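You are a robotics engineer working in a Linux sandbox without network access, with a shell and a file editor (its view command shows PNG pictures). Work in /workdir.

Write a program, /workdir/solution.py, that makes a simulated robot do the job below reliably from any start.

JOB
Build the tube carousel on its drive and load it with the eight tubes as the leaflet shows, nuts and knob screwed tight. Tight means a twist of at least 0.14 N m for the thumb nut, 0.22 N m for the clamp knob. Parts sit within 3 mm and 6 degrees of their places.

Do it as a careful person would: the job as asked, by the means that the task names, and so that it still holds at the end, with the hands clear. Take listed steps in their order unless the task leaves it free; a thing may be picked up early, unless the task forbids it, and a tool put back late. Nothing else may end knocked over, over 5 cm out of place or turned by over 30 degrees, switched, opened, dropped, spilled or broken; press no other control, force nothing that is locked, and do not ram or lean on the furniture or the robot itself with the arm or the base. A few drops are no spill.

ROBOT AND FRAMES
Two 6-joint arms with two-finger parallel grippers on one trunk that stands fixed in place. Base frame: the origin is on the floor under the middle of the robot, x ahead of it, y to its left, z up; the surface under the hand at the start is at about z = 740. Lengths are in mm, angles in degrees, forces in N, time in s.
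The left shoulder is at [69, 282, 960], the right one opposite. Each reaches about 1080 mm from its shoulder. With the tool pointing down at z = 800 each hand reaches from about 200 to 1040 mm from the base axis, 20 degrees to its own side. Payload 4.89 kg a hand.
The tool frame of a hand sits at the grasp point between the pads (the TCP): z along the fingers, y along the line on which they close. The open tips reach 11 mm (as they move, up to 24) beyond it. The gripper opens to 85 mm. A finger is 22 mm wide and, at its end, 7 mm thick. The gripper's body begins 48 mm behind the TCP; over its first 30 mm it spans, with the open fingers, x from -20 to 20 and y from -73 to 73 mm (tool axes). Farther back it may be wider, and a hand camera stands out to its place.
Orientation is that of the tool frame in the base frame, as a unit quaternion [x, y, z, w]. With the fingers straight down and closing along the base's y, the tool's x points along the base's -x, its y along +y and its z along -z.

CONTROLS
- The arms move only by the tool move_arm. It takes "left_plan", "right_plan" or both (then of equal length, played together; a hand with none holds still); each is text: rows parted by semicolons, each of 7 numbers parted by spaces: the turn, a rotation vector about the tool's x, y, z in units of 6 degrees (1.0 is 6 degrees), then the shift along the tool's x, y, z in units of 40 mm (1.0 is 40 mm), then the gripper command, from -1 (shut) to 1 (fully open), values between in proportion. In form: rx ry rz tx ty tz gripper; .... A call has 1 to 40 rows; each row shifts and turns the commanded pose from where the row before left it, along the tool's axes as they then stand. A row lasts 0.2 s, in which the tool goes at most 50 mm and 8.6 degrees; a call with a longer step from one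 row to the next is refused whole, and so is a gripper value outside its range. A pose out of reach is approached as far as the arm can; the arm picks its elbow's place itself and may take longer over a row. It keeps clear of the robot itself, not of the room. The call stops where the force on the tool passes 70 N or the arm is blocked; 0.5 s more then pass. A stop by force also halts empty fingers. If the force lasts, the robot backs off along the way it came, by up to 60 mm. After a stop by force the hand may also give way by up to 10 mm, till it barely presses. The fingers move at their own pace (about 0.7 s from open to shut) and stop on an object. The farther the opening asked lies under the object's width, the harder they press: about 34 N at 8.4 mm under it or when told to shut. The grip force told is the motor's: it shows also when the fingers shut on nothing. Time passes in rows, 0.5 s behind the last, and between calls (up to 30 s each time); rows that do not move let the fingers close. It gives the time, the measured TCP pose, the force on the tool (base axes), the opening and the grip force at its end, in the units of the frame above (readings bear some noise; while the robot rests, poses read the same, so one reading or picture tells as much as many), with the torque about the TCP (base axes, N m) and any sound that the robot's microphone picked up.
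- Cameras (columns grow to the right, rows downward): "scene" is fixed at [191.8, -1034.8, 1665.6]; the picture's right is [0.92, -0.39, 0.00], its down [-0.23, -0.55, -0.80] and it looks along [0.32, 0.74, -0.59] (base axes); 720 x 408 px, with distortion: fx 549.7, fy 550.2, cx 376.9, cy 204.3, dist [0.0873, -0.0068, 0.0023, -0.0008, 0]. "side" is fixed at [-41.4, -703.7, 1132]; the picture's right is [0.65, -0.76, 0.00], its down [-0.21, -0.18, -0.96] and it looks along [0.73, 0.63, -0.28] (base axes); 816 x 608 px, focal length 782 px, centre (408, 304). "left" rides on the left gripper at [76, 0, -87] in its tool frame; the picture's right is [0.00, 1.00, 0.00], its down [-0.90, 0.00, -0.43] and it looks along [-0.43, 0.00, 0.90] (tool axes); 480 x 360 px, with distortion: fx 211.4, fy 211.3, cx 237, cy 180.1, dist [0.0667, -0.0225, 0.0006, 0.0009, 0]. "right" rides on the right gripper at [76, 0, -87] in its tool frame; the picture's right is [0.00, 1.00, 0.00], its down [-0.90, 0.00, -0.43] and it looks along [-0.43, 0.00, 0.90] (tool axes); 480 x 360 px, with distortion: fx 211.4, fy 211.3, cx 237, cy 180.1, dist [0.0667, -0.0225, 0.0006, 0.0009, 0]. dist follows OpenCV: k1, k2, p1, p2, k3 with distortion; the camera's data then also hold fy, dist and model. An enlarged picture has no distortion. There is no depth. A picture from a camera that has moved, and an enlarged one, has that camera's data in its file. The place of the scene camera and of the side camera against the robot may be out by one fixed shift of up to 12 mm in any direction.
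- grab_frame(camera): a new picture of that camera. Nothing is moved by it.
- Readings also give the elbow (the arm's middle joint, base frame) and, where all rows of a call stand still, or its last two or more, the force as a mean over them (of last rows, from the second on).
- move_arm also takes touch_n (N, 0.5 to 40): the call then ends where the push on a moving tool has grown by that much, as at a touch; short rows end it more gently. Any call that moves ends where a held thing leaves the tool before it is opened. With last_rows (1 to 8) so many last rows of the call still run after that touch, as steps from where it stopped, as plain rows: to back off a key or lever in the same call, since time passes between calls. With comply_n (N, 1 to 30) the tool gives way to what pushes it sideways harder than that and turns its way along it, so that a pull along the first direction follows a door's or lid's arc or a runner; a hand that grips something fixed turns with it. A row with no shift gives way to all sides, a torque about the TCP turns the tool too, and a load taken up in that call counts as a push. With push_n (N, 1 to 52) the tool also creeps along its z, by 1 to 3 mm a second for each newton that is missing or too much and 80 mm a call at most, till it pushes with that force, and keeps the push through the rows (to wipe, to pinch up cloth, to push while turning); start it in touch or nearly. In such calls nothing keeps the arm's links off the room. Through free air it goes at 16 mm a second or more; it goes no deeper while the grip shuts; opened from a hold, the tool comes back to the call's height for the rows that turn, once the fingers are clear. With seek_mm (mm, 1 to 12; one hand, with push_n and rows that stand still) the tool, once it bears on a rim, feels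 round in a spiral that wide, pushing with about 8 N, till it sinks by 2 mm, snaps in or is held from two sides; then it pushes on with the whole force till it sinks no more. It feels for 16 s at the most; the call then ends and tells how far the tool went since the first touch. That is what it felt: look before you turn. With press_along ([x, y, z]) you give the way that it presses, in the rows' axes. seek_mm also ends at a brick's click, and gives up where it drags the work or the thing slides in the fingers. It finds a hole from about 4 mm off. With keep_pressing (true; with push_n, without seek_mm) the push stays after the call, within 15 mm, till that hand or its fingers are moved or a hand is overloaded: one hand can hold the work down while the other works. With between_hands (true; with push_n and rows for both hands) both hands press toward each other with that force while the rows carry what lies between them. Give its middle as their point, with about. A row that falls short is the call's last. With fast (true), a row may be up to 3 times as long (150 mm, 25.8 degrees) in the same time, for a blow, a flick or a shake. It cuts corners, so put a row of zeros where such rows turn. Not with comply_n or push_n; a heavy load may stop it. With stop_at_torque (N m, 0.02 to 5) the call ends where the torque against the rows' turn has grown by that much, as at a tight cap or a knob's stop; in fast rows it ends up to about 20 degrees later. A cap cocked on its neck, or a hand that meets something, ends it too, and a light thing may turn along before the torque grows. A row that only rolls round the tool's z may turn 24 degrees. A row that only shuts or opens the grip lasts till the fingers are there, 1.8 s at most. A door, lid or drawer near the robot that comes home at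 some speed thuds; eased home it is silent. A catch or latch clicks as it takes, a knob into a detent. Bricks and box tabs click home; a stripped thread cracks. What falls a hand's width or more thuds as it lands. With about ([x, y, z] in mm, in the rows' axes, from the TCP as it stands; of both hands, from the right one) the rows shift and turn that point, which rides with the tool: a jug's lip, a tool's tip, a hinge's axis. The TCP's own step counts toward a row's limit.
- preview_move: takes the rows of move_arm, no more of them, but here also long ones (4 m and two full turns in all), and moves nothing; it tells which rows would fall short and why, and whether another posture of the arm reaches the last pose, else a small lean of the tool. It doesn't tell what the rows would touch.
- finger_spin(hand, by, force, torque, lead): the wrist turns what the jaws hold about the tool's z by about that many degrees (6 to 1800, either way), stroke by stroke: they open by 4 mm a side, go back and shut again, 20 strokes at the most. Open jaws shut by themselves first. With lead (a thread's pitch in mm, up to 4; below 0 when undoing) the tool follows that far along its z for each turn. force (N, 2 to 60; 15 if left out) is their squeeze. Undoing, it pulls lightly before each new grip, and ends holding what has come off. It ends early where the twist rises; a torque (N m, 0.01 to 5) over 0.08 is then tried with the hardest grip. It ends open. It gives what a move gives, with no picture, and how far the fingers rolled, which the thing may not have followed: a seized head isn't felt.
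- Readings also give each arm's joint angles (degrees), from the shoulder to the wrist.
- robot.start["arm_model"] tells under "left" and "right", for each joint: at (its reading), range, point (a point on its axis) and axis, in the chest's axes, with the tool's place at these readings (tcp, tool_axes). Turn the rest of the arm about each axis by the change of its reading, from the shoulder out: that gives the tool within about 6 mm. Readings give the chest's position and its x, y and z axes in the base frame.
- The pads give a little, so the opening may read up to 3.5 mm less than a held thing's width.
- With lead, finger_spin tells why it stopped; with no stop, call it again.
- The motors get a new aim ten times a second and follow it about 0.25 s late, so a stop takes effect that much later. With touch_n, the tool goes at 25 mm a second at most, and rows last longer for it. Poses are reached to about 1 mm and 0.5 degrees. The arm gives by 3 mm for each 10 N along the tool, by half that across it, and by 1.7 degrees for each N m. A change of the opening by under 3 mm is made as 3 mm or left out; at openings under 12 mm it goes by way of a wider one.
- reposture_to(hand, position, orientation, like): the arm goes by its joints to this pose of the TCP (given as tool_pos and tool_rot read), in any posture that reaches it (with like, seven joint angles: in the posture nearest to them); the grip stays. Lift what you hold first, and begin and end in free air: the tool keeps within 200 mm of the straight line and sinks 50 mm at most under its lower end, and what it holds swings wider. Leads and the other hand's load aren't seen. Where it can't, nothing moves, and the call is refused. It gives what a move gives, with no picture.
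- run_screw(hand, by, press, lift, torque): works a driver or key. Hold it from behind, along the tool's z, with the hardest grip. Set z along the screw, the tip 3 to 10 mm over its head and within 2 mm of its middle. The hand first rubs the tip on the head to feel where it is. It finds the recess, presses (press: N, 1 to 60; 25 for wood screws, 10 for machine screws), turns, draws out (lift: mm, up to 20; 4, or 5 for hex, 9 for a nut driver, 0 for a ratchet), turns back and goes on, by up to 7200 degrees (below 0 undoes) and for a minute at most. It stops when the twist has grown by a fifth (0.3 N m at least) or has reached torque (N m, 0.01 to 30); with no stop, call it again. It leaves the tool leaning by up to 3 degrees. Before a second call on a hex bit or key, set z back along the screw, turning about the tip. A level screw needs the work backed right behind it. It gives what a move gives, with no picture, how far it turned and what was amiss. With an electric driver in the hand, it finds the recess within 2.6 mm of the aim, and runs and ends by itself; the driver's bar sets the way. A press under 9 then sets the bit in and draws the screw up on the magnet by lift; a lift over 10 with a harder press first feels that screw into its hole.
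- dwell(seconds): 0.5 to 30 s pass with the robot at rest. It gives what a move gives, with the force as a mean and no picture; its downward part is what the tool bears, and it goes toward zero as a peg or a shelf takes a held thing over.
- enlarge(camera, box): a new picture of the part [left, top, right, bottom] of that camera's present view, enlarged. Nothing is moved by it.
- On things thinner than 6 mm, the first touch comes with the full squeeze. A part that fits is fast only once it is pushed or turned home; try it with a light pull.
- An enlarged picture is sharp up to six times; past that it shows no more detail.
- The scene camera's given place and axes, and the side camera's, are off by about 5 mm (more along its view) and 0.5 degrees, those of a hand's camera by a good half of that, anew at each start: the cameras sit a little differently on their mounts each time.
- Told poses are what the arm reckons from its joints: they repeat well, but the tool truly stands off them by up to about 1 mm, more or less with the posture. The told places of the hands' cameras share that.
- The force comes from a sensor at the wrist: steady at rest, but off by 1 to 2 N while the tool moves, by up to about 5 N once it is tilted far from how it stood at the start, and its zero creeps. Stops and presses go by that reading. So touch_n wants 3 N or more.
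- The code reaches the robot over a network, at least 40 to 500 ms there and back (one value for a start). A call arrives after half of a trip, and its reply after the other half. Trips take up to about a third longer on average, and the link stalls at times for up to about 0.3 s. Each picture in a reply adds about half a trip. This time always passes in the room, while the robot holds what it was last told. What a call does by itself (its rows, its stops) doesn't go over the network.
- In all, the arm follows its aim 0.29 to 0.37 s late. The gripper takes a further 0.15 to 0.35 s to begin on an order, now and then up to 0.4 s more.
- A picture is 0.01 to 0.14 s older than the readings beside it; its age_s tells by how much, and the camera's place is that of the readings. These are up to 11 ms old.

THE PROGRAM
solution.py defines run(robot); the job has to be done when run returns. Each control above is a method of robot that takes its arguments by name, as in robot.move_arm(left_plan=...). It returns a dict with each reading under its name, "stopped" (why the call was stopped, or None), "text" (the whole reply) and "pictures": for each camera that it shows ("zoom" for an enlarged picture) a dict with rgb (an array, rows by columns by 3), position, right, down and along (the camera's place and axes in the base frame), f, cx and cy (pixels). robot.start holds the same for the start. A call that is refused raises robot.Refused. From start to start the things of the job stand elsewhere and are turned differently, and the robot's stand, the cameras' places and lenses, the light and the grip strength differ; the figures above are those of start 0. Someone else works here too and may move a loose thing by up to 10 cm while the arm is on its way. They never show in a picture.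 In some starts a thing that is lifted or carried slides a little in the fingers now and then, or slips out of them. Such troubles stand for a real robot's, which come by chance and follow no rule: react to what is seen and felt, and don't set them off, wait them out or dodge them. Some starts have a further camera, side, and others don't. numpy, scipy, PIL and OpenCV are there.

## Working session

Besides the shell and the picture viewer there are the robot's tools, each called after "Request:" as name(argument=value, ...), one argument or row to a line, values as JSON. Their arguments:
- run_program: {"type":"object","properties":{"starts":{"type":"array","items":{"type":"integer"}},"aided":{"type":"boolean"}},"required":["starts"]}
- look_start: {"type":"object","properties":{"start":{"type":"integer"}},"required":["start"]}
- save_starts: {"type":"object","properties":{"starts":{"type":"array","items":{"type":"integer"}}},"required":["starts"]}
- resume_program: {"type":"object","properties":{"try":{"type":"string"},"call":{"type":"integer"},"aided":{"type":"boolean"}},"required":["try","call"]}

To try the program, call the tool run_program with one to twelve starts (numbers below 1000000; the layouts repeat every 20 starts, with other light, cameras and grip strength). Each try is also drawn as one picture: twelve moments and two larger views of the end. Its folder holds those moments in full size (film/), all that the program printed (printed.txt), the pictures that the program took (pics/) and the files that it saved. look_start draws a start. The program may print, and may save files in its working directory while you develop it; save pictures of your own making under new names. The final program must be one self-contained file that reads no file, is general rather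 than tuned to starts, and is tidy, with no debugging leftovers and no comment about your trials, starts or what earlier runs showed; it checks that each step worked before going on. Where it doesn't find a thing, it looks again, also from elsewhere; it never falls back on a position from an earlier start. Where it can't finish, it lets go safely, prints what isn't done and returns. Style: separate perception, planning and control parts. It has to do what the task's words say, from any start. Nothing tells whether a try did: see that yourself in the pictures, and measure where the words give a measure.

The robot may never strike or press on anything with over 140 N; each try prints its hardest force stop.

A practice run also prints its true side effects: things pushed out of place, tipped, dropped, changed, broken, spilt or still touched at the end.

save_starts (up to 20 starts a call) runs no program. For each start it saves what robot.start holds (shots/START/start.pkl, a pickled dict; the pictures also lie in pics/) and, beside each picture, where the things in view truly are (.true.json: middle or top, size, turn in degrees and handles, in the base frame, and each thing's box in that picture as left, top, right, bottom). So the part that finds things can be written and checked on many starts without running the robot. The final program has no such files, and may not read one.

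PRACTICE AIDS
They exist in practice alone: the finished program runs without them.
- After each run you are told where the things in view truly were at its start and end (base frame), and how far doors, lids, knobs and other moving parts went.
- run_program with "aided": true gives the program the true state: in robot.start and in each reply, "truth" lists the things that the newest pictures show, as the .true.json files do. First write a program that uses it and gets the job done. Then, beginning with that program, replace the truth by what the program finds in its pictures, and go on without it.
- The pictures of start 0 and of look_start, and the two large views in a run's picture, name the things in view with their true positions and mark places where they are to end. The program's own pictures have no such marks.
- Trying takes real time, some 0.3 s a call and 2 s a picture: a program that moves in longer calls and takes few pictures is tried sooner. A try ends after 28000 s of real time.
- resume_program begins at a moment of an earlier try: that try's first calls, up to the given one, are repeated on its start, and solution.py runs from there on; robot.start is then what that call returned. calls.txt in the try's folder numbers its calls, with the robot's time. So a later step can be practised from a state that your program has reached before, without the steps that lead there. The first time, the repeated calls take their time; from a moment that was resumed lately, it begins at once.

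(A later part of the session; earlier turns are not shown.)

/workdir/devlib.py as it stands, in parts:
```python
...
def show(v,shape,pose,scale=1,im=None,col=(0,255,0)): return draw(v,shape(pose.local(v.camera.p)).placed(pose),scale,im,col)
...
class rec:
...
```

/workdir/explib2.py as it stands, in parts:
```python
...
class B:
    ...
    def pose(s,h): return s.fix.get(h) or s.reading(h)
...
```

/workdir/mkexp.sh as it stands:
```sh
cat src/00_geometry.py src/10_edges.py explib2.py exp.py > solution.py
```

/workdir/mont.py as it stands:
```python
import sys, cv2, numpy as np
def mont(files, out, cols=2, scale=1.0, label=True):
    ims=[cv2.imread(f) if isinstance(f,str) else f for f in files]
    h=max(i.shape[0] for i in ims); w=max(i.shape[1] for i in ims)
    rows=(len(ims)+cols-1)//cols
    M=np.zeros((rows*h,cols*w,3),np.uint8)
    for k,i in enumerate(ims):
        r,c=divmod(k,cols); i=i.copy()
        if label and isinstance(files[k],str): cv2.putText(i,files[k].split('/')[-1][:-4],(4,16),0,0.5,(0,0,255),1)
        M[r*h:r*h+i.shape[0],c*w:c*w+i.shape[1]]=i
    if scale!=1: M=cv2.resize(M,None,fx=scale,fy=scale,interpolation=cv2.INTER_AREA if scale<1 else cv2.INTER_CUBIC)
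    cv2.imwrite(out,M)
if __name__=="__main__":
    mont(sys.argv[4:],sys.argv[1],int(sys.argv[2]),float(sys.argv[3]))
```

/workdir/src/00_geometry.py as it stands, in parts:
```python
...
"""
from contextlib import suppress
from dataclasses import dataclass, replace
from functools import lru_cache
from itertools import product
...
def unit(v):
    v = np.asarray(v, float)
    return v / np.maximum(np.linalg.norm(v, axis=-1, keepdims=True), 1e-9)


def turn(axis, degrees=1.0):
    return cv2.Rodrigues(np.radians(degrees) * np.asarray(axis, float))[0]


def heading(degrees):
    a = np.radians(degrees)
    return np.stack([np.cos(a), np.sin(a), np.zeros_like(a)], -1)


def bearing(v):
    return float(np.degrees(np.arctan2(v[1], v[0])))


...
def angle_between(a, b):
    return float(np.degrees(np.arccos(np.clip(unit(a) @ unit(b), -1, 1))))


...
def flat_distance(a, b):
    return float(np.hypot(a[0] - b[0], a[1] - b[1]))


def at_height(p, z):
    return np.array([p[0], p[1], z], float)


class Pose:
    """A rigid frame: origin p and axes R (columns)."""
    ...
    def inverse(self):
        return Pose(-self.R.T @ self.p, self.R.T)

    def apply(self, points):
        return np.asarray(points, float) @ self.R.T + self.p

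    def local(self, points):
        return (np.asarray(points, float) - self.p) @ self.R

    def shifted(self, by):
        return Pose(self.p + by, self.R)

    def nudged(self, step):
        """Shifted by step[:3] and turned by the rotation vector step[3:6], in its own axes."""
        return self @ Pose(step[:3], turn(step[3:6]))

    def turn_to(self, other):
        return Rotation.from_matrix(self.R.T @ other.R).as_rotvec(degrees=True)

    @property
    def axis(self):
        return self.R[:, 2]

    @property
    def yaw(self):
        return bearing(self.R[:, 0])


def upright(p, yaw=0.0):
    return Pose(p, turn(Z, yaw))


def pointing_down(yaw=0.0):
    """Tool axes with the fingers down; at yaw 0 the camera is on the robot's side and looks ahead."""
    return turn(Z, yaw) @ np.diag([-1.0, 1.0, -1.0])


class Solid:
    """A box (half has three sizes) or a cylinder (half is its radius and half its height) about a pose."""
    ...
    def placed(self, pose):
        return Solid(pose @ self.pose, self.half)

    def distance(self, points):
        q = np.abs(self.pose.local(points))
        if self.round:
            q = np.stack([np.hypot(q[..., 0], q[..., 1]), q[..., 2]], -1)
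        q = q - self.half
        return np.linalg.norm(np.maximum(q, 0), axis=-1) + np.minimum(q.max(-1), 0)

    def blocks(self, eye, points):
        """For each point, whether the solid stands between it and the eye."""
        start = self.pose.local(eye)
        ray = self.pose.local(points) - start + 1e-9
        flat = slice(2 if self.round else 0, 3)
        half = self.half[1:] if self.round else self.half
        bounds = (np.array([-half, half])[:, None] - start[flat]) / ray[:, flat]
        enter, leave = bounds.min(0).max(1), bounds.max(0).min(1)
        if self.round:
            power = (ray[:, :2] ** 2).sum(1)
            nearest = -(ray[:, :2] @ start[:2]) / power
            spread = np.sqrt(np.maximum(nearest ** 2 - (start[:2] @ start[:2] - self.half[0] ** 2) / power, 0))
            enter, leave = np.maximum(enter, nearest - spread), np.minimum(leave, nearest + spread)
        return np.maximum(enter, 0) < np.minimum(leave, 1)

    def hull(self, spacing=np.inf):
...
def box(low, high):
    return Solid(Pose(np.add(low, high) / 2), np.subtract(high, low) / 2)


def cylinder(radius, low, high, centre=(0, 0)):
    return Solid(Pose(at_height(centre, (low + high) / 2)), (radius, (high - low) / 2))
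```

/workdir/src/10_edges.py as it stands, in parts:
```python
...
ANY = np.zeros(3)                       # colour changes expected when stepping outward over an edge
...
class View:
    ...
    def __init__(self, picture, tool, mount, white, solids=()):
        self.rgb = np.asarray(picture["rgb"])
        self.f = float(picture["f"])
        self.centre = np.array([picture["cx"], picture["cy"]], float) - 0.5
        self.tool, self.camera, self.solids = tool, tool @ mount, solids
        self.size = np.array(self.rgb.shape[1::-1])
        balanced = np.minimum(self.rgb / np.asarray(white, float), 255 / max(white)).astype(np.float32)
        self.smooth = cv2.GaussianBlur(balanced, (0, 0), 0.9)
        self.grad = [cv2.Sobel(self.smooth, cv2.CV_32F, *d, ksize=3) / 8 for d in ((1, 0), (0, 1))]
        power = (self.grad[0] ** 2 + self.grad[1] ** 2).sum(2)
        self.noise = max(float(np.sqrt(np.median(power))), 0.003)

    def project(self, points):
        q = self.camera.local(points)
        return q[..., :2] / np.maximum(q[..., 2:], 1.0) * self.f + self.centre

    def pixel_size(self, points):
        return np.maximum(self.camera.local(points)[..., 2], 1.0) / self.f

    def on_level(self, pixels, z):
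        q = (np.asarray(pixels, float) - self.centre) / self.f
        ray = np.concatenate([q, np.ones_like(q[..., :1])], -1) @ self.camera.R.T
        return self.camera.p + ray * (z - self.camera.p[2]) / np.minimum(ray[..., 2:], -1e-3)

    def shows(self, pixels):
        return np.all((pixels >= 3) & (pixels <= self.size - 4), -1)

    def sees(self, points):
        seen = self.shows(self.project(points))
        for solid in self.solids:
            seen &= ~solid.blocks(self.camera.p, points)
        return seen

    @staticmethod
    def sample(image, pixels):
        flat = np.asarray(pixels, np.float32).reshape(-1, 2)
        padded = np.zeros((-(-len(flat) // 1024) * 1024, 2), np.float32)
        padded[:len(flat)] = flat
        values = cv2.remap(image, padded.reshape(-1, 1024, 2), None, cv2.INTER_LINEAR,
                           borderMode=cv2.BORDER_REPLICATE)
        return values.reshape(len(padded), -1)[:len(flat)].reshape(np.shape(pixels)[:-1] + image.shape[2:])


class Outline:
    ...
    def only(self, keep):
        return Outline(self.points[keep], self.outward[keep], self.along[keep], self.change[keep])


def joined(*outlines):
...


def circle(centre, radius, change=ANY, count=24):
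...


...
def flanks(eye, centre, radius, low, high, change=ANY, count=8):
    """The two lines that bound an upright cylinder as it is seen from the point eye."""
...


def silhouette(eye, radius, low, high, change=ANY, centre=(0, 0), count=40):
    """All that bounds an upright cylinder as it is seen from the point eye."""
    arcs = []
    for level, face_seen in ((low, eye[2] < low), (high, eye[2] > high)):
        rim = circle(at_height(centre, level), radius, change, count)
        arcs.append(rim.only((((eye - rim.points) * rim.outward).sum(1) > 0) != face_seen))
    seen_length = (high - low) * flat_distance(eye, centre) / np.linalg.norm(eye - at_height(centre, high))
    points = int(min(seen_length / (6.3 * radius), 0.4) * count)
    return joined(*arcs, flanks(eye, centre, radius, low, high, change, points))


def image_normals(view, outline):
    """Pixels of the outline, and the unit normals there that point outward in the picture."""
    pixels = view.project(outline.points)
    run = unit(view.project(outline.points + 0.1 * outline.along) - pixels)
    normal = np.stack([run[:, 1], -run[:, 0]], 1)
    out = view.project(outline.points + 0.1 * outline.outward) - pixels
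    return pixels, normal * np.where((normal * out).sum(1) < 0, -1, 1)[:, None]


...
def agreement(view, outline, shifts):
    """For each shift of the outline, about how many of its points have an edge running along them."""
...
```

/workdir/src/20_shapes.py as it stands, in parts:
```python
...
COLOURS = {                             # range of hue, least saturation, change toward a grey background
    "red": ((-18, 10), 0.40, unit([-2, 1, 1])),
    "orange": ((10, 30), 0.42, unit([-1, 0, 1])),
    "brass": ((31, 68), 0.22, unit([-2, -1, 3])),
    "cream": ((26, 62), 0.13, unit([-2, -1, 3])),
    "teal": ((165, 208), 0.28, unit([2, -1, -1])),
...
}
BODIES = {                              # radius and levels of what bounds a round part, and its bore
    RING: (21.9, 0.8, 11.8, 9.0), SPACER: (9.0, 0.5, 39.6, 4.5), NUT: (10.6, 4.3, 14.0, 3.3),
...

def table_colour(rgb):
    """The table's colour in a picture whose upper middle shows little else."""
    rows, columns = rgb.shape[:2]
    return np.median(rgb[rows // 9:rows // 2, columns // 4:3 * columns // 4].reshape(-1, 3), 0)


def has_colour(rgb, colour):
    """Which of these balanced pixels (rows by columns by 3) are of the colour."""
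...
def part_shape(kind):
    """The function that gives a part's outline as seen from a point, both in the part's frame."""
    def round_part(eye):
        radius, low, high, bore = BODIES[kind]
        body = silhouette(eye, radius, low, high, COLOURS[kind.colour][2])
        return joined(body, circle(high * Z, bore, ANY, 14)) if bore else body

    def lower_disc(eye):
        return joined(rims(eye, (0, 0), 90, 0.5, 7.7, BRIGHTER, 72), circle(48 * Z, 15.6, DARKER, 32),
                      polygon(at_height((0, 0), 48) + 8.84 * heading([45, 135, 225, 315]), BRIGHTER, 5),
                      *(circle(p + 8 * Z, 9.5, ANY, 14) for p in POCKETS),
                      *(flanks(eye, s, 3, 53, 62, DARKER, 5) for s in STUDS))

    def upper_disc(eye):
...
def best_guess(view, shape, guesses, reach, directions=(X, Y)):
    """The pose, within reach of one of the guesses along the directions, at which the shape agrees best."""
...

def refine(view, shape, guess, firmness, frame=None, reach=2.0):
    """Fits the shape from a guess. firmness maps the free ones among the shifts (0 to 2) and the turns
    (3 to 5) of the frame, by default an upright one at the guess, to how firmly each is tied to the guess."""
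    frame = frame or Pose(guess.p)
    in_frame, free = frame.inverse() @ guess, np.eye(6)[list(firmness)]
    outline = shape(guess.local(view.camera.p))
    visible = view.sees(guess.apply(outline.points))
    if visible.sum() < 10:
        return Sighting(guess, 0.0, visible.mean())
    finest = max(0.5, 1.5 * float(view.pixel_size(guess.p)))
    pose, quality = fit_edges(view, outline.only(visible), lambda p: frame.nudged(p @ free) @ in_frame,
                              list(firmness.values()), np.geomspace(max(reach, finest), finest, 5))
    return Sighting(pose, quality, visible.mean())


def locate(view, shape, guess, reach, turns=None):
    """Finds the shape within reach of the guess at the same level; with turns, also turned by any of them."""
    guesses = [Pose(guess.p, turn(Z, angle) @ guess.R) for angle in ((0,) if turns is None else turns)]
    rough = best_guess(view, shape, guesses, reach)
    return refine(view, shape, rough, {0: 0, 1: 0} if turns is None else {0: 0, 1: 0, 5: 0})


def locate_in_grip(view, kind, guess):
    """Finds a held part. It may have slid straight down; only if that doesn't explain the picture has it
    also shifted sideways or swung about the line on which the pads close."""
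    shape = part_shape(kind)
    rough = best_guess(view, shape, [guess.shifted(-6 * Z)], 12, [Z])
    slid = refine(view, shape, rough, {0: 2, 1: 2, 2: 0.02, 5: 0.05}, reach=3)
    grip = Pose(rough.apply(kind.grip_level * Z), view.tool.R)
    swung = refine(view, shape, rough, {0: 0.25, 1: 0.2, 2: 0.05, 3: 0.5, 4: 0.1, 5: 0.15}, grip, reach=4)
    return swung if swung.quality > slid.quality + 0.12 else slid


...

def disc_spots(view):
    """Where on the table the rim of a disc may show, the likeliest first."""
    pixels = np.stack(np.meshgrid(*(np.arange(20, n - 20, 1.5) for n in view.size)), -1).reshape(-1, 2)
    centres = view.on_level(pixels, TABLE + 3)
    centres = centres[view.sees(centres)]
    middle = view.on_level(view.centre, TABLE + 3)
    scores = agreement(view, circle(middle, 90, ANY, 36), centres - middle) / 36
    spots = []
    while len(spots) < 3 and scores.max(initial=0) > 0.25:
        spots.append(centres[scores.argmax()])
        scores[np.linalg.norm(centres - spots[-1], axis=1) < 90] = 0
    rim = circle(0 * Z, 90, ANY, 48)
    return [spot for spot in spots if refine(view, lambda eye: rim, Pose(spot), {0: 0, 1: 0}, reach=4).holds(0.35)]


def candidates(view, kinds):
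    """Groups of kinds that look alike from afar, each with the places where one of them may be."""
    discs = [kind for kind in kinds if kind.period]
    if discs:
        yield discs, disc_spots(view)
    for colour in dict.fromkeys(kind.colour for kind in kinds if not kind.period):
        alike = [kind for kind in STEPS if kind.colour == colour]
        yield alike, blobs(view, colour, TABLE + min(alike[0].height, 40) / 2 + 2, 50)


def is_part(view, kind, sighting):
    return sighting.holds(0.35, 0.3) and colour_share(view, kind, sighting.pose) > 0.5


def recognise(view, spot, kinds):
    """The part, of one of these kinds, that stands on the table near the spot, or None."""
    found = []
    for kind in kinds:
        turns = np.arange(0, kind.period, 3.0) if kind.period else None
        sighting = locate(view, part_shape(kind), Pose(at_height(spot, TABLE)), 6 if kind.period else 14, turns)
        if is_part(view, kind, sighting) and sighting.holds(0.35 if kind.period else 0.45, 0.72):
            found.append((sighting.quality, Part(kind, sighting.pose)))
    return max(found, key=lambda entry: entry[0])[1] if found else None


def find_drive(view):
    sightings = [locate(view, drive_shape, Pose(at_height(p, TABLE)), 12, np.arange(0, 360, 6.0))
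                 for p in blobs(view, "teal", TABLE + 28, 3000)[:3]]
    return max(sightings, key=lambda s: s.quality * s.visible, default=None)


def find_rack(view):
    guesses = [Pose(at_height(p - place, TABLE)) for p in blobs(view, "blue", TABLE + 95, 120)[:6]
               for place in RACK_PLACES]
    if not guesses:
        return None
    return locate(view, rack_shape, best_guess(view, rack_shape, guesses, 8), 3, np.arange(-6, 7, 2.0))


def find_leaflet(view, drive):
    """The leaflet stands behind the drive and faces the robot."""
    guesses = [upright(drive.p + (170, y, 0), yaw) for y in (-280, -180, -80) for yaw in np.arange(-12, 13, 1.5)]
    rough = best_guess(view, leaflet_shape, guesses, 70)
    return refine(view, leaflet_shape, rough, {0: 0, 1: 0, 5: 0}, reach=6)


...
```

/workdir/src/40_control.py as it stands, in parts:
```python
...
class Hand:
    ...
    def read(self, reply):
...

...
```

View /workdir/view/a.png

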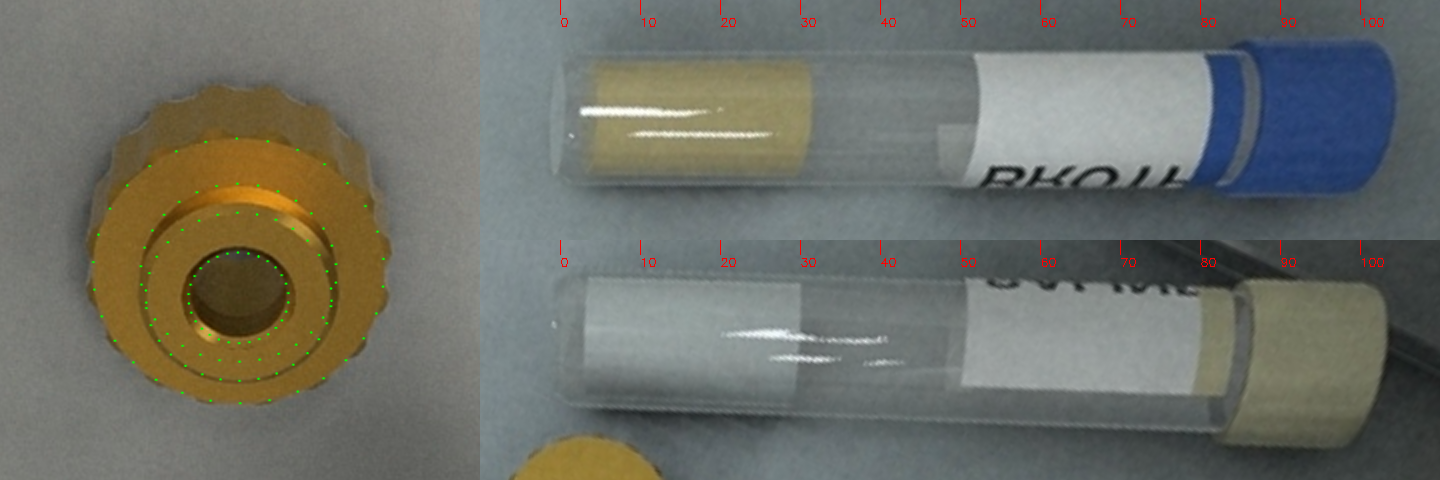

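```bash
cd /workdir && cp -r src src_v1 && cat t12.py && python3 - <<'EOF'
import re
def sub(path, old, new):
    t=open(path).read(); assert t.count(old)==1,(path,old[:50],t.count(old)); open(path,'w').write(t.replace(old,new))
g='src/00_geometry.py'
sub(g,'''    @property
    def yaw(self):
        return bearing(self.R[:, 0])


def upright(p, yaw=0.0):
    return Pose(p, turn(Z, yaw))
''','''    @property
    def yaw(self):
        return bearing(self.R[:, 0])

    @property
    def pitch(self):
        """The turn about its y axis, which is to be level, that leans it from upright."""
        return bearing((self.R[2, 2], -self.R[2, 0]))


def upright(p, yaw=0.0):
    return Pose(p, turn(Z, yaw))


def leaning(yaw, pitch):
    return turn(Z, yaw) @ turn(Y, pitch)
''')
sub(g,'''    def distance(self, points):''','''    def grown(self, by):
        return Solid(self.pose, self.half + by)

    @property
    def top(self):
        return self.hull()[:, 2].max()

    def distance(self, points):''')
sub(g,'''    def blocks(self, eye, points):
        """For each point, whether the solid stands between it and the eye."""
''','''    def entry(self, eye, points):
        """For each point, after what share of the way from the eye to it the solid is met; 1 if it isn't."""
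''')
sub(g,'''        return np.maximum(enter, 0) < np.minimum(leave, 1)
''','''        return np.where(np.maximum(enter, 0) < np.minimum(leave, 1), enter, 1.0)

    def blocks(self, eye, points):
        return self.entry(eye, points) < 1
''')
EOF
cat > src/05_things.py <<'EOF'
# ======================================================================================
# THE THINGS OF THE JOB
# ======================================================================================

TABLE = 740.0
AXIS = np.zeros((1, 3))
STUDS = 50 * heading(45 + 90 * np.arange(4.0))
POCKETS = 74 * heading(22.5 + 45 * np.arange(8.0))
SCREWS = np.array([[x, y, 8.3] for x in (-63, 63) for y in (-68, 68)])
RACK_PLACES = np.array([[x, y, 4] for x in (-24, 24) for y in (-75, -25, 25, 75)])
SHAFT_TOP, STUD_TOP = 132.0, 115.0                  # above the table, on the drive


@dataclass(frozen=True, eq=False)
class Kind:
    """A kind of part. Its frame has the origin in the middle of the underside and z along its axis."""
    name: str
    colour: str
    radius: float
    height: float
    solids: tuple           # the first is the one to hold it by
    seat: float             # how high above the table its underside ends up
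    entry: float            # how high the underside is when it first meets what it goes on or into
    grip_width: float
    grip_level: float       # the fingers close on the axis at this level ...
    grip_depth: float       # ... and this far beyond the TCP,
    floor: float = 0.0      # their tips staying above this level
    squeeze: float = 12.0   # by how much less than its width the jaws are asked to open
    snag: float = 12.0      # how far above its rest it is at least, if it has caught on something
    period: float = 0.0     # the turn after which it looks the same; 0 for a round part
    reversible: bool = False    # whether either end may be its underside
    glide: float = 0.0      # how far it slides down by itself, where the hand can't follow
    thread: float = 0.0     # length of thread that it runs down
    pitch: float = 0.0
    torque: float = 0.0     # N m to tighten it with

    def depth(self, axes):
        """How far the part reaches below its origin when it has these axes."""
        return -min((solid.hull() @ axes[2]).min() for solid in self.solids)


RING = Kind("thrust ring", "brass", 22, 12, (cylinder(22, 0, 12),), seat=36, entry=SHAFT_TOP,
            grip_width=44, grip_level=6, grip_depth=18, reversible=True, glide=28)
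LOWER_DISC = Kind("lower disc", "black", 90, 64,
                  (cylinder(16, 8, 48), cylinder(90, 0, 8), *(cylinder(3, 8, 67, s) for s in STUDS)),
                  seat=48, entry=SHAFT_TOP, grip_width=32, grip_level=33, grip_depth=14, floor=8, period=90)
SPACER = Kind("spacer", "orange", 9, 40, (cylinder(9, 0, 40),), seat=56, entry=STUD_TOP,
              grip_width=18, grip_level=26, grip_depth=14, squeeze=9, reversible=True)
UPPER_DISC = Kind("upper disc", "grey", 90, 22, (cylinder(16, 4, 22), cylinder(90, 0, 4)), seat=96,
                  entry=SHAFT_TOP, grip_width=32, grip_level=13, grip_depth=16, floor=4, period=90)
NUT = Kind("thumb nut", "brass", 11, 14, (cylinder(11, 4, 14), cylinder(7, 0, 4)), seat=100, entry=STUD_TOP,
           grip_width=21.5, grip_level=8, grip_depth=18, squeeze=9, snag=5, thread=6, pitch=1.0, torque=0.2)
KNOB = Kind("clamp knob", "red", 20, 22, (cylinder(20, 8, 22), cylinder(14, 0, 8)), seat=118, entry=SHAFT_TOP,
            grip_width=39.5, grip_level=13, grip_depth=14, snag=6, thread=7.5, pitch=1.25, torque=0.32)
BLUE_TUBE, CREAM_TUBE = (
    Kind(f"{colour}-capped tube", colour, 9, 100, (cylinder(9.2, 84, 100), cylinder(8, 0, 84)), seat=52,
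         entry=100, grip_width=18.3, grip_level=88, grip_depth=13, squeeze=6, snag=4.5)
    for colour in ("blue", "cream"))
TUBES = (BLUE_TUBE, CREAM_TUBE)

# The leaflet's steps: which parts go where on the carousel. With the drive's arrow pointing along -x,
# the blue caps fill the half on the +y side.
STEPS = {RING: AXIS, LOWER_DISC: AXIS, SPACER: STUDS, UPPER_DISC: AXIS, NUT: STUDS, KNOB: AXIS,
         BLUE_TUBE: POCKETS[:4], CREAM_TUBE: POCKETS[4:]}


@dataclass(eq=False)
class Part:
    kind: Kind
    pose: Pose

    @property
    def middle(self):
        return self.pose.apply(self.kind.height / 2 * Z)

    @property
    def lean(self):
        return angle_between(self.pose.axis, Z)

    @property
    def standing(self):
        return self.lean < 12

    def solids(self):
        return [solid.placed(self.pose) for solid in self.kind.solids]

    def hull(self, spacing=np.inf):
        return np.concatenate([solid.hull(spacing) for solid in self.solids()])

    def frames(self):
        """The poses that describe it equally well and whose y axis is level, for the pads to close along."""
        kind, axis = self.kind, self.pose.axis
        if kind.period or not 12 < self.lean < 168:
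            return [self.pose @ Pose(R=turn(Z, spin)) for spin in np.arange(0, 360, kind.period or 15)]
        ends = [Pose(self.pose.p, leaning(bearing(axis), self.lean))]
        if kind.reversible:
            ends.append(ends[0] @ Pose(kind.height * Z, turn(Y, 180)))
        return [end @ Pose(R=turn(Z, spin)) for end in ends for spin in (0, 180)]


# The fixtures, each in its own frame on the table. The drive's arrow points along its -x.
ARROW_SOLIDS = tuple(box((x - 13, -half, 0), (x, half, 9)) for x, half in ((-66, 14.5), (-79, 9.5), (-91, 5)))
DRIVE_SOLIDS = (box((-70, -75, 0), (70, 75, 8)), *ARROW_SOLIDS, cylinder(56, 0, 32), cylinder(24, 32, 36),
                cylinder(8.5, 36, 88), cylinder(4, 88, SHAFT_TOP))
RACK_SOLIDS = (box((-45, -99, 0), (45, 99, 35)), box((-45, -110, 0), (45, 110, 4)))
LEAFLET_SHEET = Pose((0, 0, 2), turn(Y, -60))       # x runs up the sheet from the middle of its foot
LEAFLET_SOLIDS = (box((0, -213, -6), (307, 213, 4)).placed(LEAFLET_SHEET), box((0, -210, 0), (195, 210, 3)),
                  box((80, -150, 0), (195, 150, 130)))
# The rack is screwed to the bench, so the walls and the stores along them stand fixed in its frame.
WALL_SOLIDS = (box((206, -1500, -50), (400, 1500, 1500)), box((-1500, 362, -50), (400, 600, 1500)),
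               box((75, -1500, 0), (210, -620, 110)))
TABLE_EDGES = (-605, -920)                          # front and right, in the rack's frame


EOF
```

```text
exec(open('devlib.py').read())
# offline survey: wide pictures for candidates, the logged part pictures in place of live zooms
for s in map(int,sys.argv[1:]):
    V=views(s); b=true_bench(s); T=[p for p in b.loose if p.kind not in TUBES]; b.loose=[p for p in b.loose if p.kind in TUBES]
    v=V['left','4full']; hs=lambda v:[x.placed(v.tool) for x in gripper_solids(86)]
    v.solids=hs(v); l=find_leaflet(v,b.drive); r=find_rack(v); d=find_drive(v)
    print(s,'leaflet',l.pose.p-b.leaflet.p,'%.1f q%.2f v%.2f'%(l.pose.yaw-b.leaflet.yaw,l.quality,l.visible),'rack',r.pose.p-b.rack.p,'q%.2f v%.2f'%(r.quality,r.visible),'drive q%.2f'%d.quality,end=' ')
    rej=[]
    for h,t in (('left','2'),('left','1'),('left','0'),('right','1'),('right','0'),('right','2')):
        v=V[h,t+'full']; v.solids=b.solids()+hs(v)
        for kinds,spots in candidates(v,[k for k in STEPS if b.missing(k)>0]):
            for spot in spots:
                v.solids=b.solids()+hs(v)
                if b.holds(spot) and v.sees(spot[None])[0]:
                    z=max((V[h,t+k] for k in ('a','b','c','full')),key=lambda z:z.shows(z.project(cylinder(kinds[0].radius+5,740,780,spot).hull())).mean()*1000+z.f/10)
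                    z.solids=b.solids()+hs(z); p=recognise(z,spot,kinds)
                    if p and all(np.linalg.norm(p.middle-o.middle)>12 for o in b.loose): b.loose.append(p)
                    elif not p: rej.append((h[0]+t,kinds[0].colour,*spot[:2].astype(int).tolist()))
    print('missing',{k.name:b.missing(k) for k in STEPS if b.missing(k)},'not matched',[(t.kind.name,t.pose.p[:2]) for t in T if not any(p.kind is t.kind and flat_distance(p.pose.p,t.pose.p)<9 for p in b.loose)],'rej',rej)
```

```bash
cd /workdir && cat > edit.py <<'EOF'
def sub(path, old, new):
    t=open(path).read(); assert t.count(old)==1,(path,old[:60],t.count(old)); open(path,'w').write(t.replace(old,new))
def between(path, a, b, new):
    t=open(path).read(); assert t.count(a)==1,(path,a,t.count(a)); i=t.index(a); j=t.index(b,i+1) if b else len(t); open(path,'w').write(t[:i]+new+t[j:])
EOF
python3 - <<'EOF'
from edit import *
sub('src/00_geometry.py','from contextlib import suppress\n','from contextlib import suppress\nfrom copy import copy\n')
e='src/10_edges.py'
between(e,'        self.size = np.array(self.rgb.shape','    def project(self','''        self.balanced = np.minimum(self.rgb / np.asarray(white, float), 255 / max(white)).astype(np.float32)
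        self.prepare()

    def prepare(self):
        self.size = np.array(self.balanced.shape[1::-1])
        self.smooth = cv2.GaussianBlur(self.balanced, (0, 0), 0.9)
        self.grad = [cv2.Sobel(self.smooth, cv2.CV_32F, *d, ksize=3) / 8 for d in ((1, 0), (0, 1))]
        power = (self.grad[0] ** 2 + self.grad[1] ** 2).sum(2)
        self.noise = max(float(np.sqrt(np.median(power))), 0.003)

    def coarser(self, pixel_size, point):
        """The same view with pixels that measure at least so much at the point."""
        view, scale = copy(self), min(float(self.pixel_size(point)) / pixel_size, 1.0)
        view.f, view.centre = self.f * scale, (self.centre + 0.5) * scale - 0.5
        view.balanced = cv2.resize(self.balanced, None, fx=scale, fy=scale, interpolation=cv2.INTER_AREA)
        view.prepare()
        return view

''')
sub(e,'''    @staticmethod
    def sample(''','''    def has_bare_backdrop(self, pixels):
        """Which of the pixels show, as far as is known, the table or another surface that things can lie on."""
        ends = self.on_level(pixels, TABLE)
        nearest = {False: np.ones(len(ends)), True: np.ones(len(ends))}
        for solid in self.solids:
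            entry = (solid if solid.bears else solid.grown(2.5)).entry(self.camera.p, ends)
            nearest[solid.bears] = np.minimum(nearest[solid.bears], entry)
        return nearest[True] <= nearest[False]

    @staticmethod
    def sample(''')
sub('src/00_geometry.py','''    def distance(self, points):''','''    @property
    def bears(self):
        """Whether it is a level slab, broad enough for a dropped part to stay on."""
        return bool(self.pose.axis[2] > 0.99 and self.half[:-1].min() >= 40 and self.half[-1] <= 20)

    def distance(self, points):''')
between(e,'def silhouette(','def image_normals','''def near_rim(eye, centre, radius, level, near=True, change=ANY, count=40):
    """The part of an upright cylinder's rim that lies on the side facing the point eye, or else the rest."""
    rim = circle(at_height(centre, level), radius, change, count)
    return rim.only((((eye - rim.points) * rim.outward).sum(1) > 0) == near)


def silhouette(eye, radius, low, high, change=ANY, centre=(0, 0), count=40):
    """All that bounds an upright cylinder as it is seen from the point eye."""
    arcs = [near_rim(eye, centre, radius, level, not face_seen, change, count)
            for level, face_seen in ((low, eye[2] < low), (high, eye[2] > high))]
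    seen_length = (high - low) * flat_distance(eye, centre) / np.linalg.norm(eye - at_height(centre, high))
    points = int(min(seen_length / (6.3 * radius), 0.4) * count)
    return joined(*arcs, flanks(eye, centre, radius, low, high, change, points))


def barrel(eye, radius, low, high, change=ANY, count=40):
    """An upright cylinder's silhouette, and the edge between its side and the end face that shows."""
    return joined(silhouette(eye, radius, low, high, change, count=count),
                  *(near_rim(eye, (0, 0), radius - 0.2, level, count=count // 2)
                    for level, face_seen in ((low, eye[2] < low), (high, eye[2] > high)) if face_seen))


''')
s='src/20_shapes.py'
sub(s,'''"cream": ((26, 62), 0.13, unit([-2, -1, 3])),''','''"cream": ((26, 66), 0.13, ANY),''')
between(s,'BODIES = {','def table_colour','''TUBE_PROFILE = ((9.15, 84.3, 99.6), (8.0, 0.5, 78.3))
PROFILES = {                            # radius and levels of a round part's coloured body, and of what is below it
    RING: ((21.9, 0.6, 11.8),), SPACER: ((9.0, 0.5, 39.6),), NUT: ((10.6, 4.2, 14.0), (6.9, 0.1, 4.0)),
    KNOB: ((19.5, 9.6, 22.0), (14.0, 0.3, 8.0)), BLUE_TUBE: TUBE_PROFILE, CREAM_TUBE: TUBE_PROFILE}
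BORES = {RING: (9.0, 9.0), SPACER: (4.0, 4.0), NUT: (3.7, 3.3), KNOB: (4.5, 0.0)}       # below and above


''')
between(s,'    def round_part(eye):','    def lower_disc','''    def round_part(eye):
        body, *below = PROFILES[kind]
        pieces = [barrel(eye, *body, COLOURS[kind.colour][2]), *(barrel(eye, *b, count=32) for b in below)]
        for bore, level in zip(BORES.get(kind, ()), (0, kind.height)):
            if bore:
                pieces.append(circle(level * Z, bore, ANY, 14))
        outline = joined(*pieces)
        hidden = [cylinder(*piece).grown(-0.45).blocks(eye, outline.points) for piece in PROFILES[kind]]
        return outline.only(~np.any(hidden, 0))

''')
between(s,'@dataclass\nclass Sighting','def refine(','''@dataclass
class Sighting:
    pose: Pose
    quality: float          # the share of its visible outline that lies on edges
    visible: float          # the share of its outline that is in sight
    points: int = 0         # how many points of the outline are in sight

    def holds(self, quality, visible=0.5):
        return self.quality >= quality and self.visible >= visible

    @property
    def evidence(self):
        return (self.quality - 0.4) * self.points


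def best_guesses(view, shape, guesses, reach, directions=(X, Y)):
    """Each guess shifted, within reach along the directions, to where the shape agrees best; the best first."""
    step = max(1.2 * float(view.pixel_size(guesses[0].p)), 0.4, reach / 24)
    ticks = step * np.arange(-np.ceil(reach / step), np.ceil(reach / step) + 1)
    shifts = np.stack(np.meshgrid(*[ticks] * len(directions)), -1).reshape(-1, len(directions)) @ directions
    outlines = (shape(guess.local(view.camera.p)).placed(guess) for guess in guesses)
    scores = np.array([agreement(view, outline, shifts) for outline in outlines])
    return [guesses[i].shifted(shifts[scores[i].argmax()]) for i in np.argsort(-scores.max(1))]


''')
sub(s,'    return Sighting(pose, quality, visible.mean())','    return Sighting(pose, quality, visible.mean(), visible.sum())')
sub(s,'rough = best_guess(view, shape, guesses, reach)\n','rough = best_guesses(view, shape, guesses, reach)[0]\n')
sub(s,'best_guess(view, rack_shape, guesses, 8), 3','best_guesses(view, rack_shape, guesses, 8)[0], 3')
sub(s,'best_guess(view, leaflet_shape, guesses, 70)','best_guesses(view, leaflet_shape, guesses, 70)[0]')
between(s,'def locate_in_grip','def disc_spots','''def locate_leaning(view, kind, guesses, reach):
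    """Finds a round part that lies or leans much as one of the guesses does, and on the same ground."""
    shape, body, sightings = part_shape(kind), kind.solids[0].pose.p, []
    coarse = view.coarser(1.4 if kind in TUBES else 0.9, guesses[0].p)
    for pose in best_guesses(coarse, shape, guesses, reach)[:10]:
        ground = pose.p[2] - kind.depth(pose.R)
        for near in (3.0, 1.5, 1.0):
            sighting = refine(view, shape, pose, {0: 0, 1: 0, 2: 2, 3: 0.03, 4: 0.03, 5: 0.03},
                              Pose(pose.apply(body)), near)
            ray = sighting.pose.apply(body) - view.camera.p
            gap = sighting.pose.p[2] - kind.depth(sighting.pose.R) - ground
            pose = sighting.pose.shifted(-gap * ray / ray[2])
        sightings.append(replace(sighting, pose=pose))
    return max(sightings, key=lambda sighting: sighting.evidence)


def locate_on_post(view, kind, lowest, span):
    """Finds an upright part that sits about at the pose lowest, or up to span above it."""
    shape = part_shape(kind)
    turns = (-4, -2, 0, 2, 4) if kind.period else (0,)
    guesses = [Pose(lowest.p + rise * Z, turn(Z, angle) @ lowest.R)
               for rise in np.arange(0, span + 2, 3) for angle in turns]
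    rough = best_guesses(view, shape, guesses, 1.5)[0]
    return refine(view, shape, rough, {0: 0.5, 1: 0.5, 2: 0.02, 5: 0.05})


def locate_in_grip(view, kind, guess):
    """Finds a held part. It may have slid straight down; only if that doesn't explain the picture has it
    also shifted sideways or swung about the line on which the pads close."""
    shape = part_shape(kind)
    rough = best_guesses(view, shape, [guess.shifted(-6 * Z)], 12, [Z])[0]
    slid = refine(view, shape, rough, {0: 2, 1: 2, 2: 0.02, 5: 0.05}, reach=3)
    grip = Pose(guess.apply(kind.grip_level * Z), view.tool.R)
    swings = [grip.nudged([0, 0, 0, 0, angle, 0]) @ grip.inverse() @ guess for angle in range(-18, 19, 3)]
    rough = best_guesses(view.coarser(0.6, grip.p), shape, swings, 7, view.tool.R.T[::2])[0]
    swung = refine(view, shape, rough, {0: 0.25, 1: 1, 2: 0.15, 3: 0.5, 4: 0.1, 5: 0.15}, grip, reach=3)
    return swung if swung.quality > slid.quality + 0.15 else slid


def colour_share(view, kind, pose):
    """The share of a part's body that shows its colour."""
    if kind.period:
        rings = [(radius, kind.floor) for radius in (45, 70)]
    else:
        radius, low, high = PROFILES[kind][0]
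        rings = [(0.72 * radius, level) for level in (low + 2, high - 1)]
    points = pose.apply(np.concatenate([circle(level * Z, radius, count=12).points for radius, level in rings]))
    colours = view.sample(view.smooth, view.project(points))
    glare = (kind.colour == "brass") & (colours[:, 0] > 0.97 * view.smooth.max()) & (colours[:, 0] > 1.25)
    matches = (has_colour(colours[None], kind.colour)[0] | glare)[view.sees(points)]
    return matches.mean() if len(matches) else 0.0


def blobs(view, colour, level, least_area):
    """Where patches of the colour that belong to nothing known would be if they lay at this level; the
    largest first (areas in mm2)."""
    mask = has_colour(view.smooth, colour)
    mask[mask] = view.has_bare_backdrop(np.argwhere(mask)[:, ::-1])
    _, _, stats, centres = cv2.connectedComponentsWithStats(mask.astype(np.uint8))
    points = view.on_level(centres[1:], level)
    areas = stats[1:, cv2.CC_STAT_AREA] * view.pixel_size(points) ** 2
    return [points[i] for i in np.argsort(-areas)
            if areas[i] > least_area and flat_distance(points[i], view.camera.p) < 600]


''')
between(s,'def candidates(','def find_drive','''def candidates(view, kinds):
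    """Groups of kinds that look alike from afar, each with the places in line with which one of them may be."""
    discs = [kind for kind in kinds if kind.period]
    if discs:
        yield discs, disc_spots(view)
    for colour in dict.fromkeys(kind.colour for kind in kinds if not kind.period):
        yield [kind for kind in STEPS if kind.colour == colour], blobs(view, colour, TABLE + 10, 50)


def attitudes(kind):
    """A spread of axes, other than upright ones, in which a round part may come to rest."""
    pitches = [90] if kind in TUBES else np.arange(22.5, 91 if kind.reversible else 180, 22.5)
    girth = 2 * np.pi * max(kind.radius, kind.height / 2)
    return [leaning(yaw, pitch) for pitch in pitches
            for yaw in np.linspace(0, 360, int(girth * np.sin(np.radians(pitch)) / 3.4), endpoint=False)]


def resting_poses(view, kind, spot, attitudes):
    """The poses in which a round part rests on something with the middle of its body in line with the spot."""
    pixel, poses = view.project(spot), []
    grounds = [(None, TABLE)] + [(solid, solid.top) for solid in view.solids if solid.bears]
    for axes in attitudes:
        body = axes @ kind.solids[0].pose.p
        rise = kind.depth(axes) + body[2]
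        for ground, level in grounds:
            point = view.on_level(pixel, level + rise)
            if (ground is None or ground.distance(at_height(point, level)) < 2) and view.sees(point[None])[0]:
                poses.append(Pose(point - body, axes))
    return poses


def is_part(view, kind, sighting):
    return sighting.holds(0.35, 0.3) and colour_share(view, kind, sighting.pose) > 0.5


def sightings_near(view, spot, kind):
    """The ways in which a part of the kind fits what shows in line with the spot."""
    shape = part_shape(kind)
    if kind.period:
        return [locate(view, shape, Pose(at_height(spot, TABLE)), 6, np.arange(0, kind.period, 3.0))]
    level = [turn(Y, pitch) for pitch in ((0, 180) if kind.thread else (0,))]
    found = [locate(view, shape, pose, 12) for pose in resting_poses(view, kind, spot, level)]
    if not any(sighting.holds(0.75) for sighting in found):
        guesses = resting_poses(view, kind, spot, attitudes(kind))
        tilted = guesses and locate_leaning(view, kind, guesses, 5)
        if tilted and abs(tilted.pose.axis[2]) < 0.97:
            found.append(replace(tilted, quality=tilted.quality - 0.08))
    return found


def recognise(view, spot, kinds):
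    """The part, of one of these kinds, that shows in line with the spot, or None."""
    if not kinds[0].period:
        patches = [p for p in blobs(view, kinds[0].colour, spot[2], 50) if flat_distance(p, spot) < 25]
        spot = patches[0] if patches else spot
    found = [(sighting.evidence, Part(kind, sighting.pose))
             for kind in kinds for sighting in sightings_near(view, spot, kind)
             if is_part(view, kind, sighting) and sighting.holds(0.35 if kind.period else 0.45, 0.6)]
    return max(found, key=lambda entry: entry[0])[1] if found else None


''')
EOF
cat > t16.py <<'EOF'
exec(open('devlib.py').read())
# recognise on dropped samples
ims=[]
def test(run,n,spot,kinds,solids,tag=''):
    R=run; v=R.view(n,solids); t=time.time(); p=recognise(v,np.array(spot,float),kinds); t=time.time()-t
    allf=[(k.name[:5],'lean %.0f q%.2f v%.2f e%.0f'%(angle_between(s.pose.axis,Z),s.quality,s.visible,s.evidence)) for k in kinds[-1:] for s in sightings_near(v,(blobs(v,k.colour,spot[2],50) and min(blobs(v,k.colour,spot[2],50),key=lambda q:flat_distance(q,spot))) if True else spot,k)]
    print(n,tag,p and (p.kind.name[:9],(p.middle-spot).round(1),'lean %.0f az %.0f'%(p.lean,bearing(p.pose.axis))),'%.1fs'%t,[a[1] for a in allf])
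    im=show(v,part_shape(p.kind),p.pose) if p else v.rgb[:,:,::-1].copy(); ims.append(im)
if __name__=='__main__':
  for s in (1,7,2,3):
    R=rec(f'016_start{s}'); sol=[x.placed(R.drive) for x in DRIVE_SOLIDS]
    for name,side,n0,ns,t,t2 in R.samples:
        kind=next(k for k in STEPS if k.name==name); kinds=[k for k in STEPS if k.colour==kind.colour]
        if kind in (SPACER,) and s==3: continue
        for n in ns:
            c=np.array(t['centre'])
            if kind in TUBES:
                v=R.view(n,sol); c=min(blobs(v,kind.colour,t['centre'][2]+(42 if t['tilt']<10 else 0),50) or [c],key=lambda q:abs(flat_distance(q,t['centre'])-(0 if t['tilt']<10 else 42)))
            test(R,n,c,kinds,sol,'%s tilt %s'%(name[:6],t['tilt']))
  R=rec('014_start0')
  for n,c in ((335,(514,-165,748)),(389,(514,-165,748)),(428,(504,70,748))): test(R,n,c,[RING,NUT],[])
  pickle.dump(ims,open('/tmp/ims.pkl','wb'))
EOF
python3 t16.py
```

```text
103 thumb  tilt 0 ('thumb nut', array([ 0.7, -0.3,  0. ]), 'lean 0 az 0') 0.5s ['lean 0 q0.86 v1.00 e30', 'lean 180 q0.48 v1.00 e8']
105 thumb  tilt 0 ('thumb nut', array([ 0.8, -0.3,  0. ]), 'lean 0 az 0') 0.5s ['lean 0 q1.00 v1.00 e41', 'lean 180 q0.51 v1.00 e12']
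107 thumb  tilt 0 ('thumb nut', array([ 1. , -0.2,  0. ]), 'lean 0 az 0') 0.5s ['lean 0 q0.96 v1.00 e38', 'lean 180 q0.35 v1.00 e-5']
109 thumb  tilt 180 ('thumb nut', array([-0.5,  0.3,  0. ]), 'lean 180 az 0') 0.5s ['lean 0 q0.77 v1.00 e23', 'lean 180 q0.93 v1.00 e53']
111 thumb  tilt 180 ('thumb nut', array([-0.3,  0.2,  0. ]), 'lean 180 az 0') 0.5s ['lean 0 q0.83 v1.00 e28', 'lean 180 q0.92 v1.00 e54']
113 thumb  tilt 180 ('thumb nut', array([-0.3, -0.1,  0. ]), 'lean 180 az 0') 0.5s ['lean 0 q0.63 v1.00 e15', 'lean 180 q0.90 v1.00 e54']
129 thumb  tilt 180 ('thumb nut', array([ 1.3, -0.1,  0. ]), 'lean 180 az 0') 0.5s ['lean 0 q0.69 v1.00 e19', 'lean 180 q0.83 v1.00 e46']
131 thumb  tilt 180 ('thumb nut', array([ 1.5, -0.2,  0. ]), 'lean 180 az 0') 0.5s ['lean 0 q0.68 v1.00 e19', 'lean 180 q0.90 v1.00 e52']
133 thumb  tilt 180 ('thumb nut', array([ 1.1, -0.3,  0. ]), 'lean 180 az 0') 0.6s ['lean 0 q0.61 v1.00 e14', 'lean 180 q0.84 v1.00 e48']
158 spacer tilt 0 ('spacer', array([ 0.2, -0.5,  0. ]), 'lean 0 az 0') 0.1s ['lean 0 q0.89 v1.00 e38']
160 spacer tilt 0 ('spacer', array([ 0.7, -0.4,  0. ]), 'lean 0 az 0') 0.1s ['lean 0 q0.89 v1.00 e38']
162 spacer tilt 0 ('spacer', array([ 0.6, -0.1,  0. ]), 'lean 0 az 0') 0.1s ['lean 0 q0.90 v1.00 e44']
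175 spacer tilt 0 ('spacer', array([ 0.4, -0.9,  0. ]), 'lean 0 az 0') 0.1s ['lean 0 q0.88 v1.00 e38']
177 spacer tilt 0 ('spacer', array([ 0.3, -0.7,  0. ]), 'lean 0 az 0') 0.1s ['lean 0 q0.92 v1.00 e45']
179 spacer tilt 0 ('spacer', array([ 0.3, -0.7,  0. ]), 'lean 0 az 0') 0.1s ['lean 0 q0.91 v1.00 e45']
192 spacer tilt 0 ('spacer', array([ 0.4, -0.7,  0. ]), 'lean 0 az 0') 0.1s ['lean 0 q0.90 v1.00 e38']
194 spacer tilt 0 ('spacer', array([ 0.6, -0.7,  0. ]), 'lean 0 az 0') 0.1s ['lean 0 q0.88 v1.00 e42']
196 spacer tilt 0 ('spacer', array([ 0.4, -0.5,  0. ]), 'lean 0 az 0') 0.1s ['lean 0 q0.91 v1.00 e44']
209 spacer tilt 0 ('spacer', array([-0.2, -0. ,  0. ]), 'lean 0 az 0') 0.0s ['lean 0 q0.89 v1.00 e37']
211 spacer tilt 0 ('spacer', array([-0. , -0.1,  0. ]), 'lean 0 az 0') 0.1s ['lean 0 q0.85 v1.00 e33']
213 spacer tilt 0 ('spacer', array([ 0.1, -0.3,  0. ]), 'lean 0 az 0') 0.1s ['lean 0 q0.91 v1.00 e44']
226 thrust tilt 0 ('thrust ri', array([ 0.2, -1. ,  0. ]), 'lean 0 az 0') 0.6s ['lean 0 q0.15 v1.00 e-16', 'lean 180 q0.24 v1.00 e-17', 'lean 124 q0.24 v1.00 e-18']
228 thrust tilt 0 ('thrust ri', array([ 0.5, -0.8,  0. ]), 'lean 0 az 0') 0.6s ['lean 0 q0.00 v1.00 e-25', 'lean 180 q0.26 v1.00 e-15', 'lean 144 q0.26 v1.00 e-17']
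230 thrust tilt 0 ('thrust ri', array([ 0.3, -0.4,  0. ]), 'lean 0 az 0') 0.7s ['lean 0 q0.21 v1.00 e-13', 'lean 180 q0.20 v1.00 e-21', 'lean 109 q0.24 v1.00 e-19']
243 blue-c tilt 89 ('blue-capp', array([-12. , -43. ,   1.5]), 'lean 92 az 74') 0.4s ['lean 0 q0.17 v1.00 e-23', 'lean 92 q0.63 v1.00 e30']
245 blue-c tilt 89 ('blue-capp', array([-12.8, -41.6,   0.4]), 'lean 88 az 73') 0.4s ['lean 0 q0.17 v1.00 e-24', 'lean 88 q0.73 v1.00 e43']Traceback (most recent call last):
  File "/workdir/t16.py", line 19, in <module>
    test(R,n,c,kinds,sol,'%s tilt %s'%(name[:6],t['tilt']))
    ~~~~^^^^^^^^^^^^^^^^^^^^^^^^^^^^^^^^^^^^^^^^^^^^^^^^^^^
  File "/workdir/t16.py", line 6, in test
    allf=[(k.name[:5],'lean %.0f q%.2f v%.2f e%.0f'%(angle_between(s.pose.axis,Z),s.quality,s.visible,s.evidence)) for k in kinds[-1:] for s in sightings_near(v,(blobs(v,k.colour,spot[2],50) and min(blobs(v,k.colour,spot[2],50),key=lambda q:flat_distance(q,spot))) if True else spot,k)]
                                                                                                                                                ~~~~~~~~~~~~~~^^^^^^^^^^^^^^^^^^^^^^^^^^^^^^^^^^^^^^^^^^^^^^^^^^^^^^^^^^^^^^^^^^^^^^^^^^^^^^^^^^^^^^^^^^^^^^^^^^^^^^^^^^^^^^^^^^^^^^^^^^^^^^^
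  File "/workdir/src/20_shapes.py", line 248, in sightings_near
    found = [locate(view, shape, pose, 12) for pose in resting_poses(view, kind, spot, level)]
                                                       ~~~~~~~~~~~~~^^^^^^^^^^^^^^^^^^^^^^^^^
  File "/workdir/src/20_shapes.py", line 226, in resting_poses
    pixel, poses = view.project(spot), []
                   ~~~~~~~~~~~~^^^^^^
  File "/workdir/src/10_edges.py", line 38, in project
    q = self.camera.local(points)
  File "/workdir/src/00_geometry.py", line 80, in local
    return (np.asarray(points, float) - self.p) @ self.R
            ~~~~~~~~~~~~~~~~~~~~~~~~~~^~~~~~~~
ValueError: operands could not be broadcast together with shapes (0,) (3,) 
```

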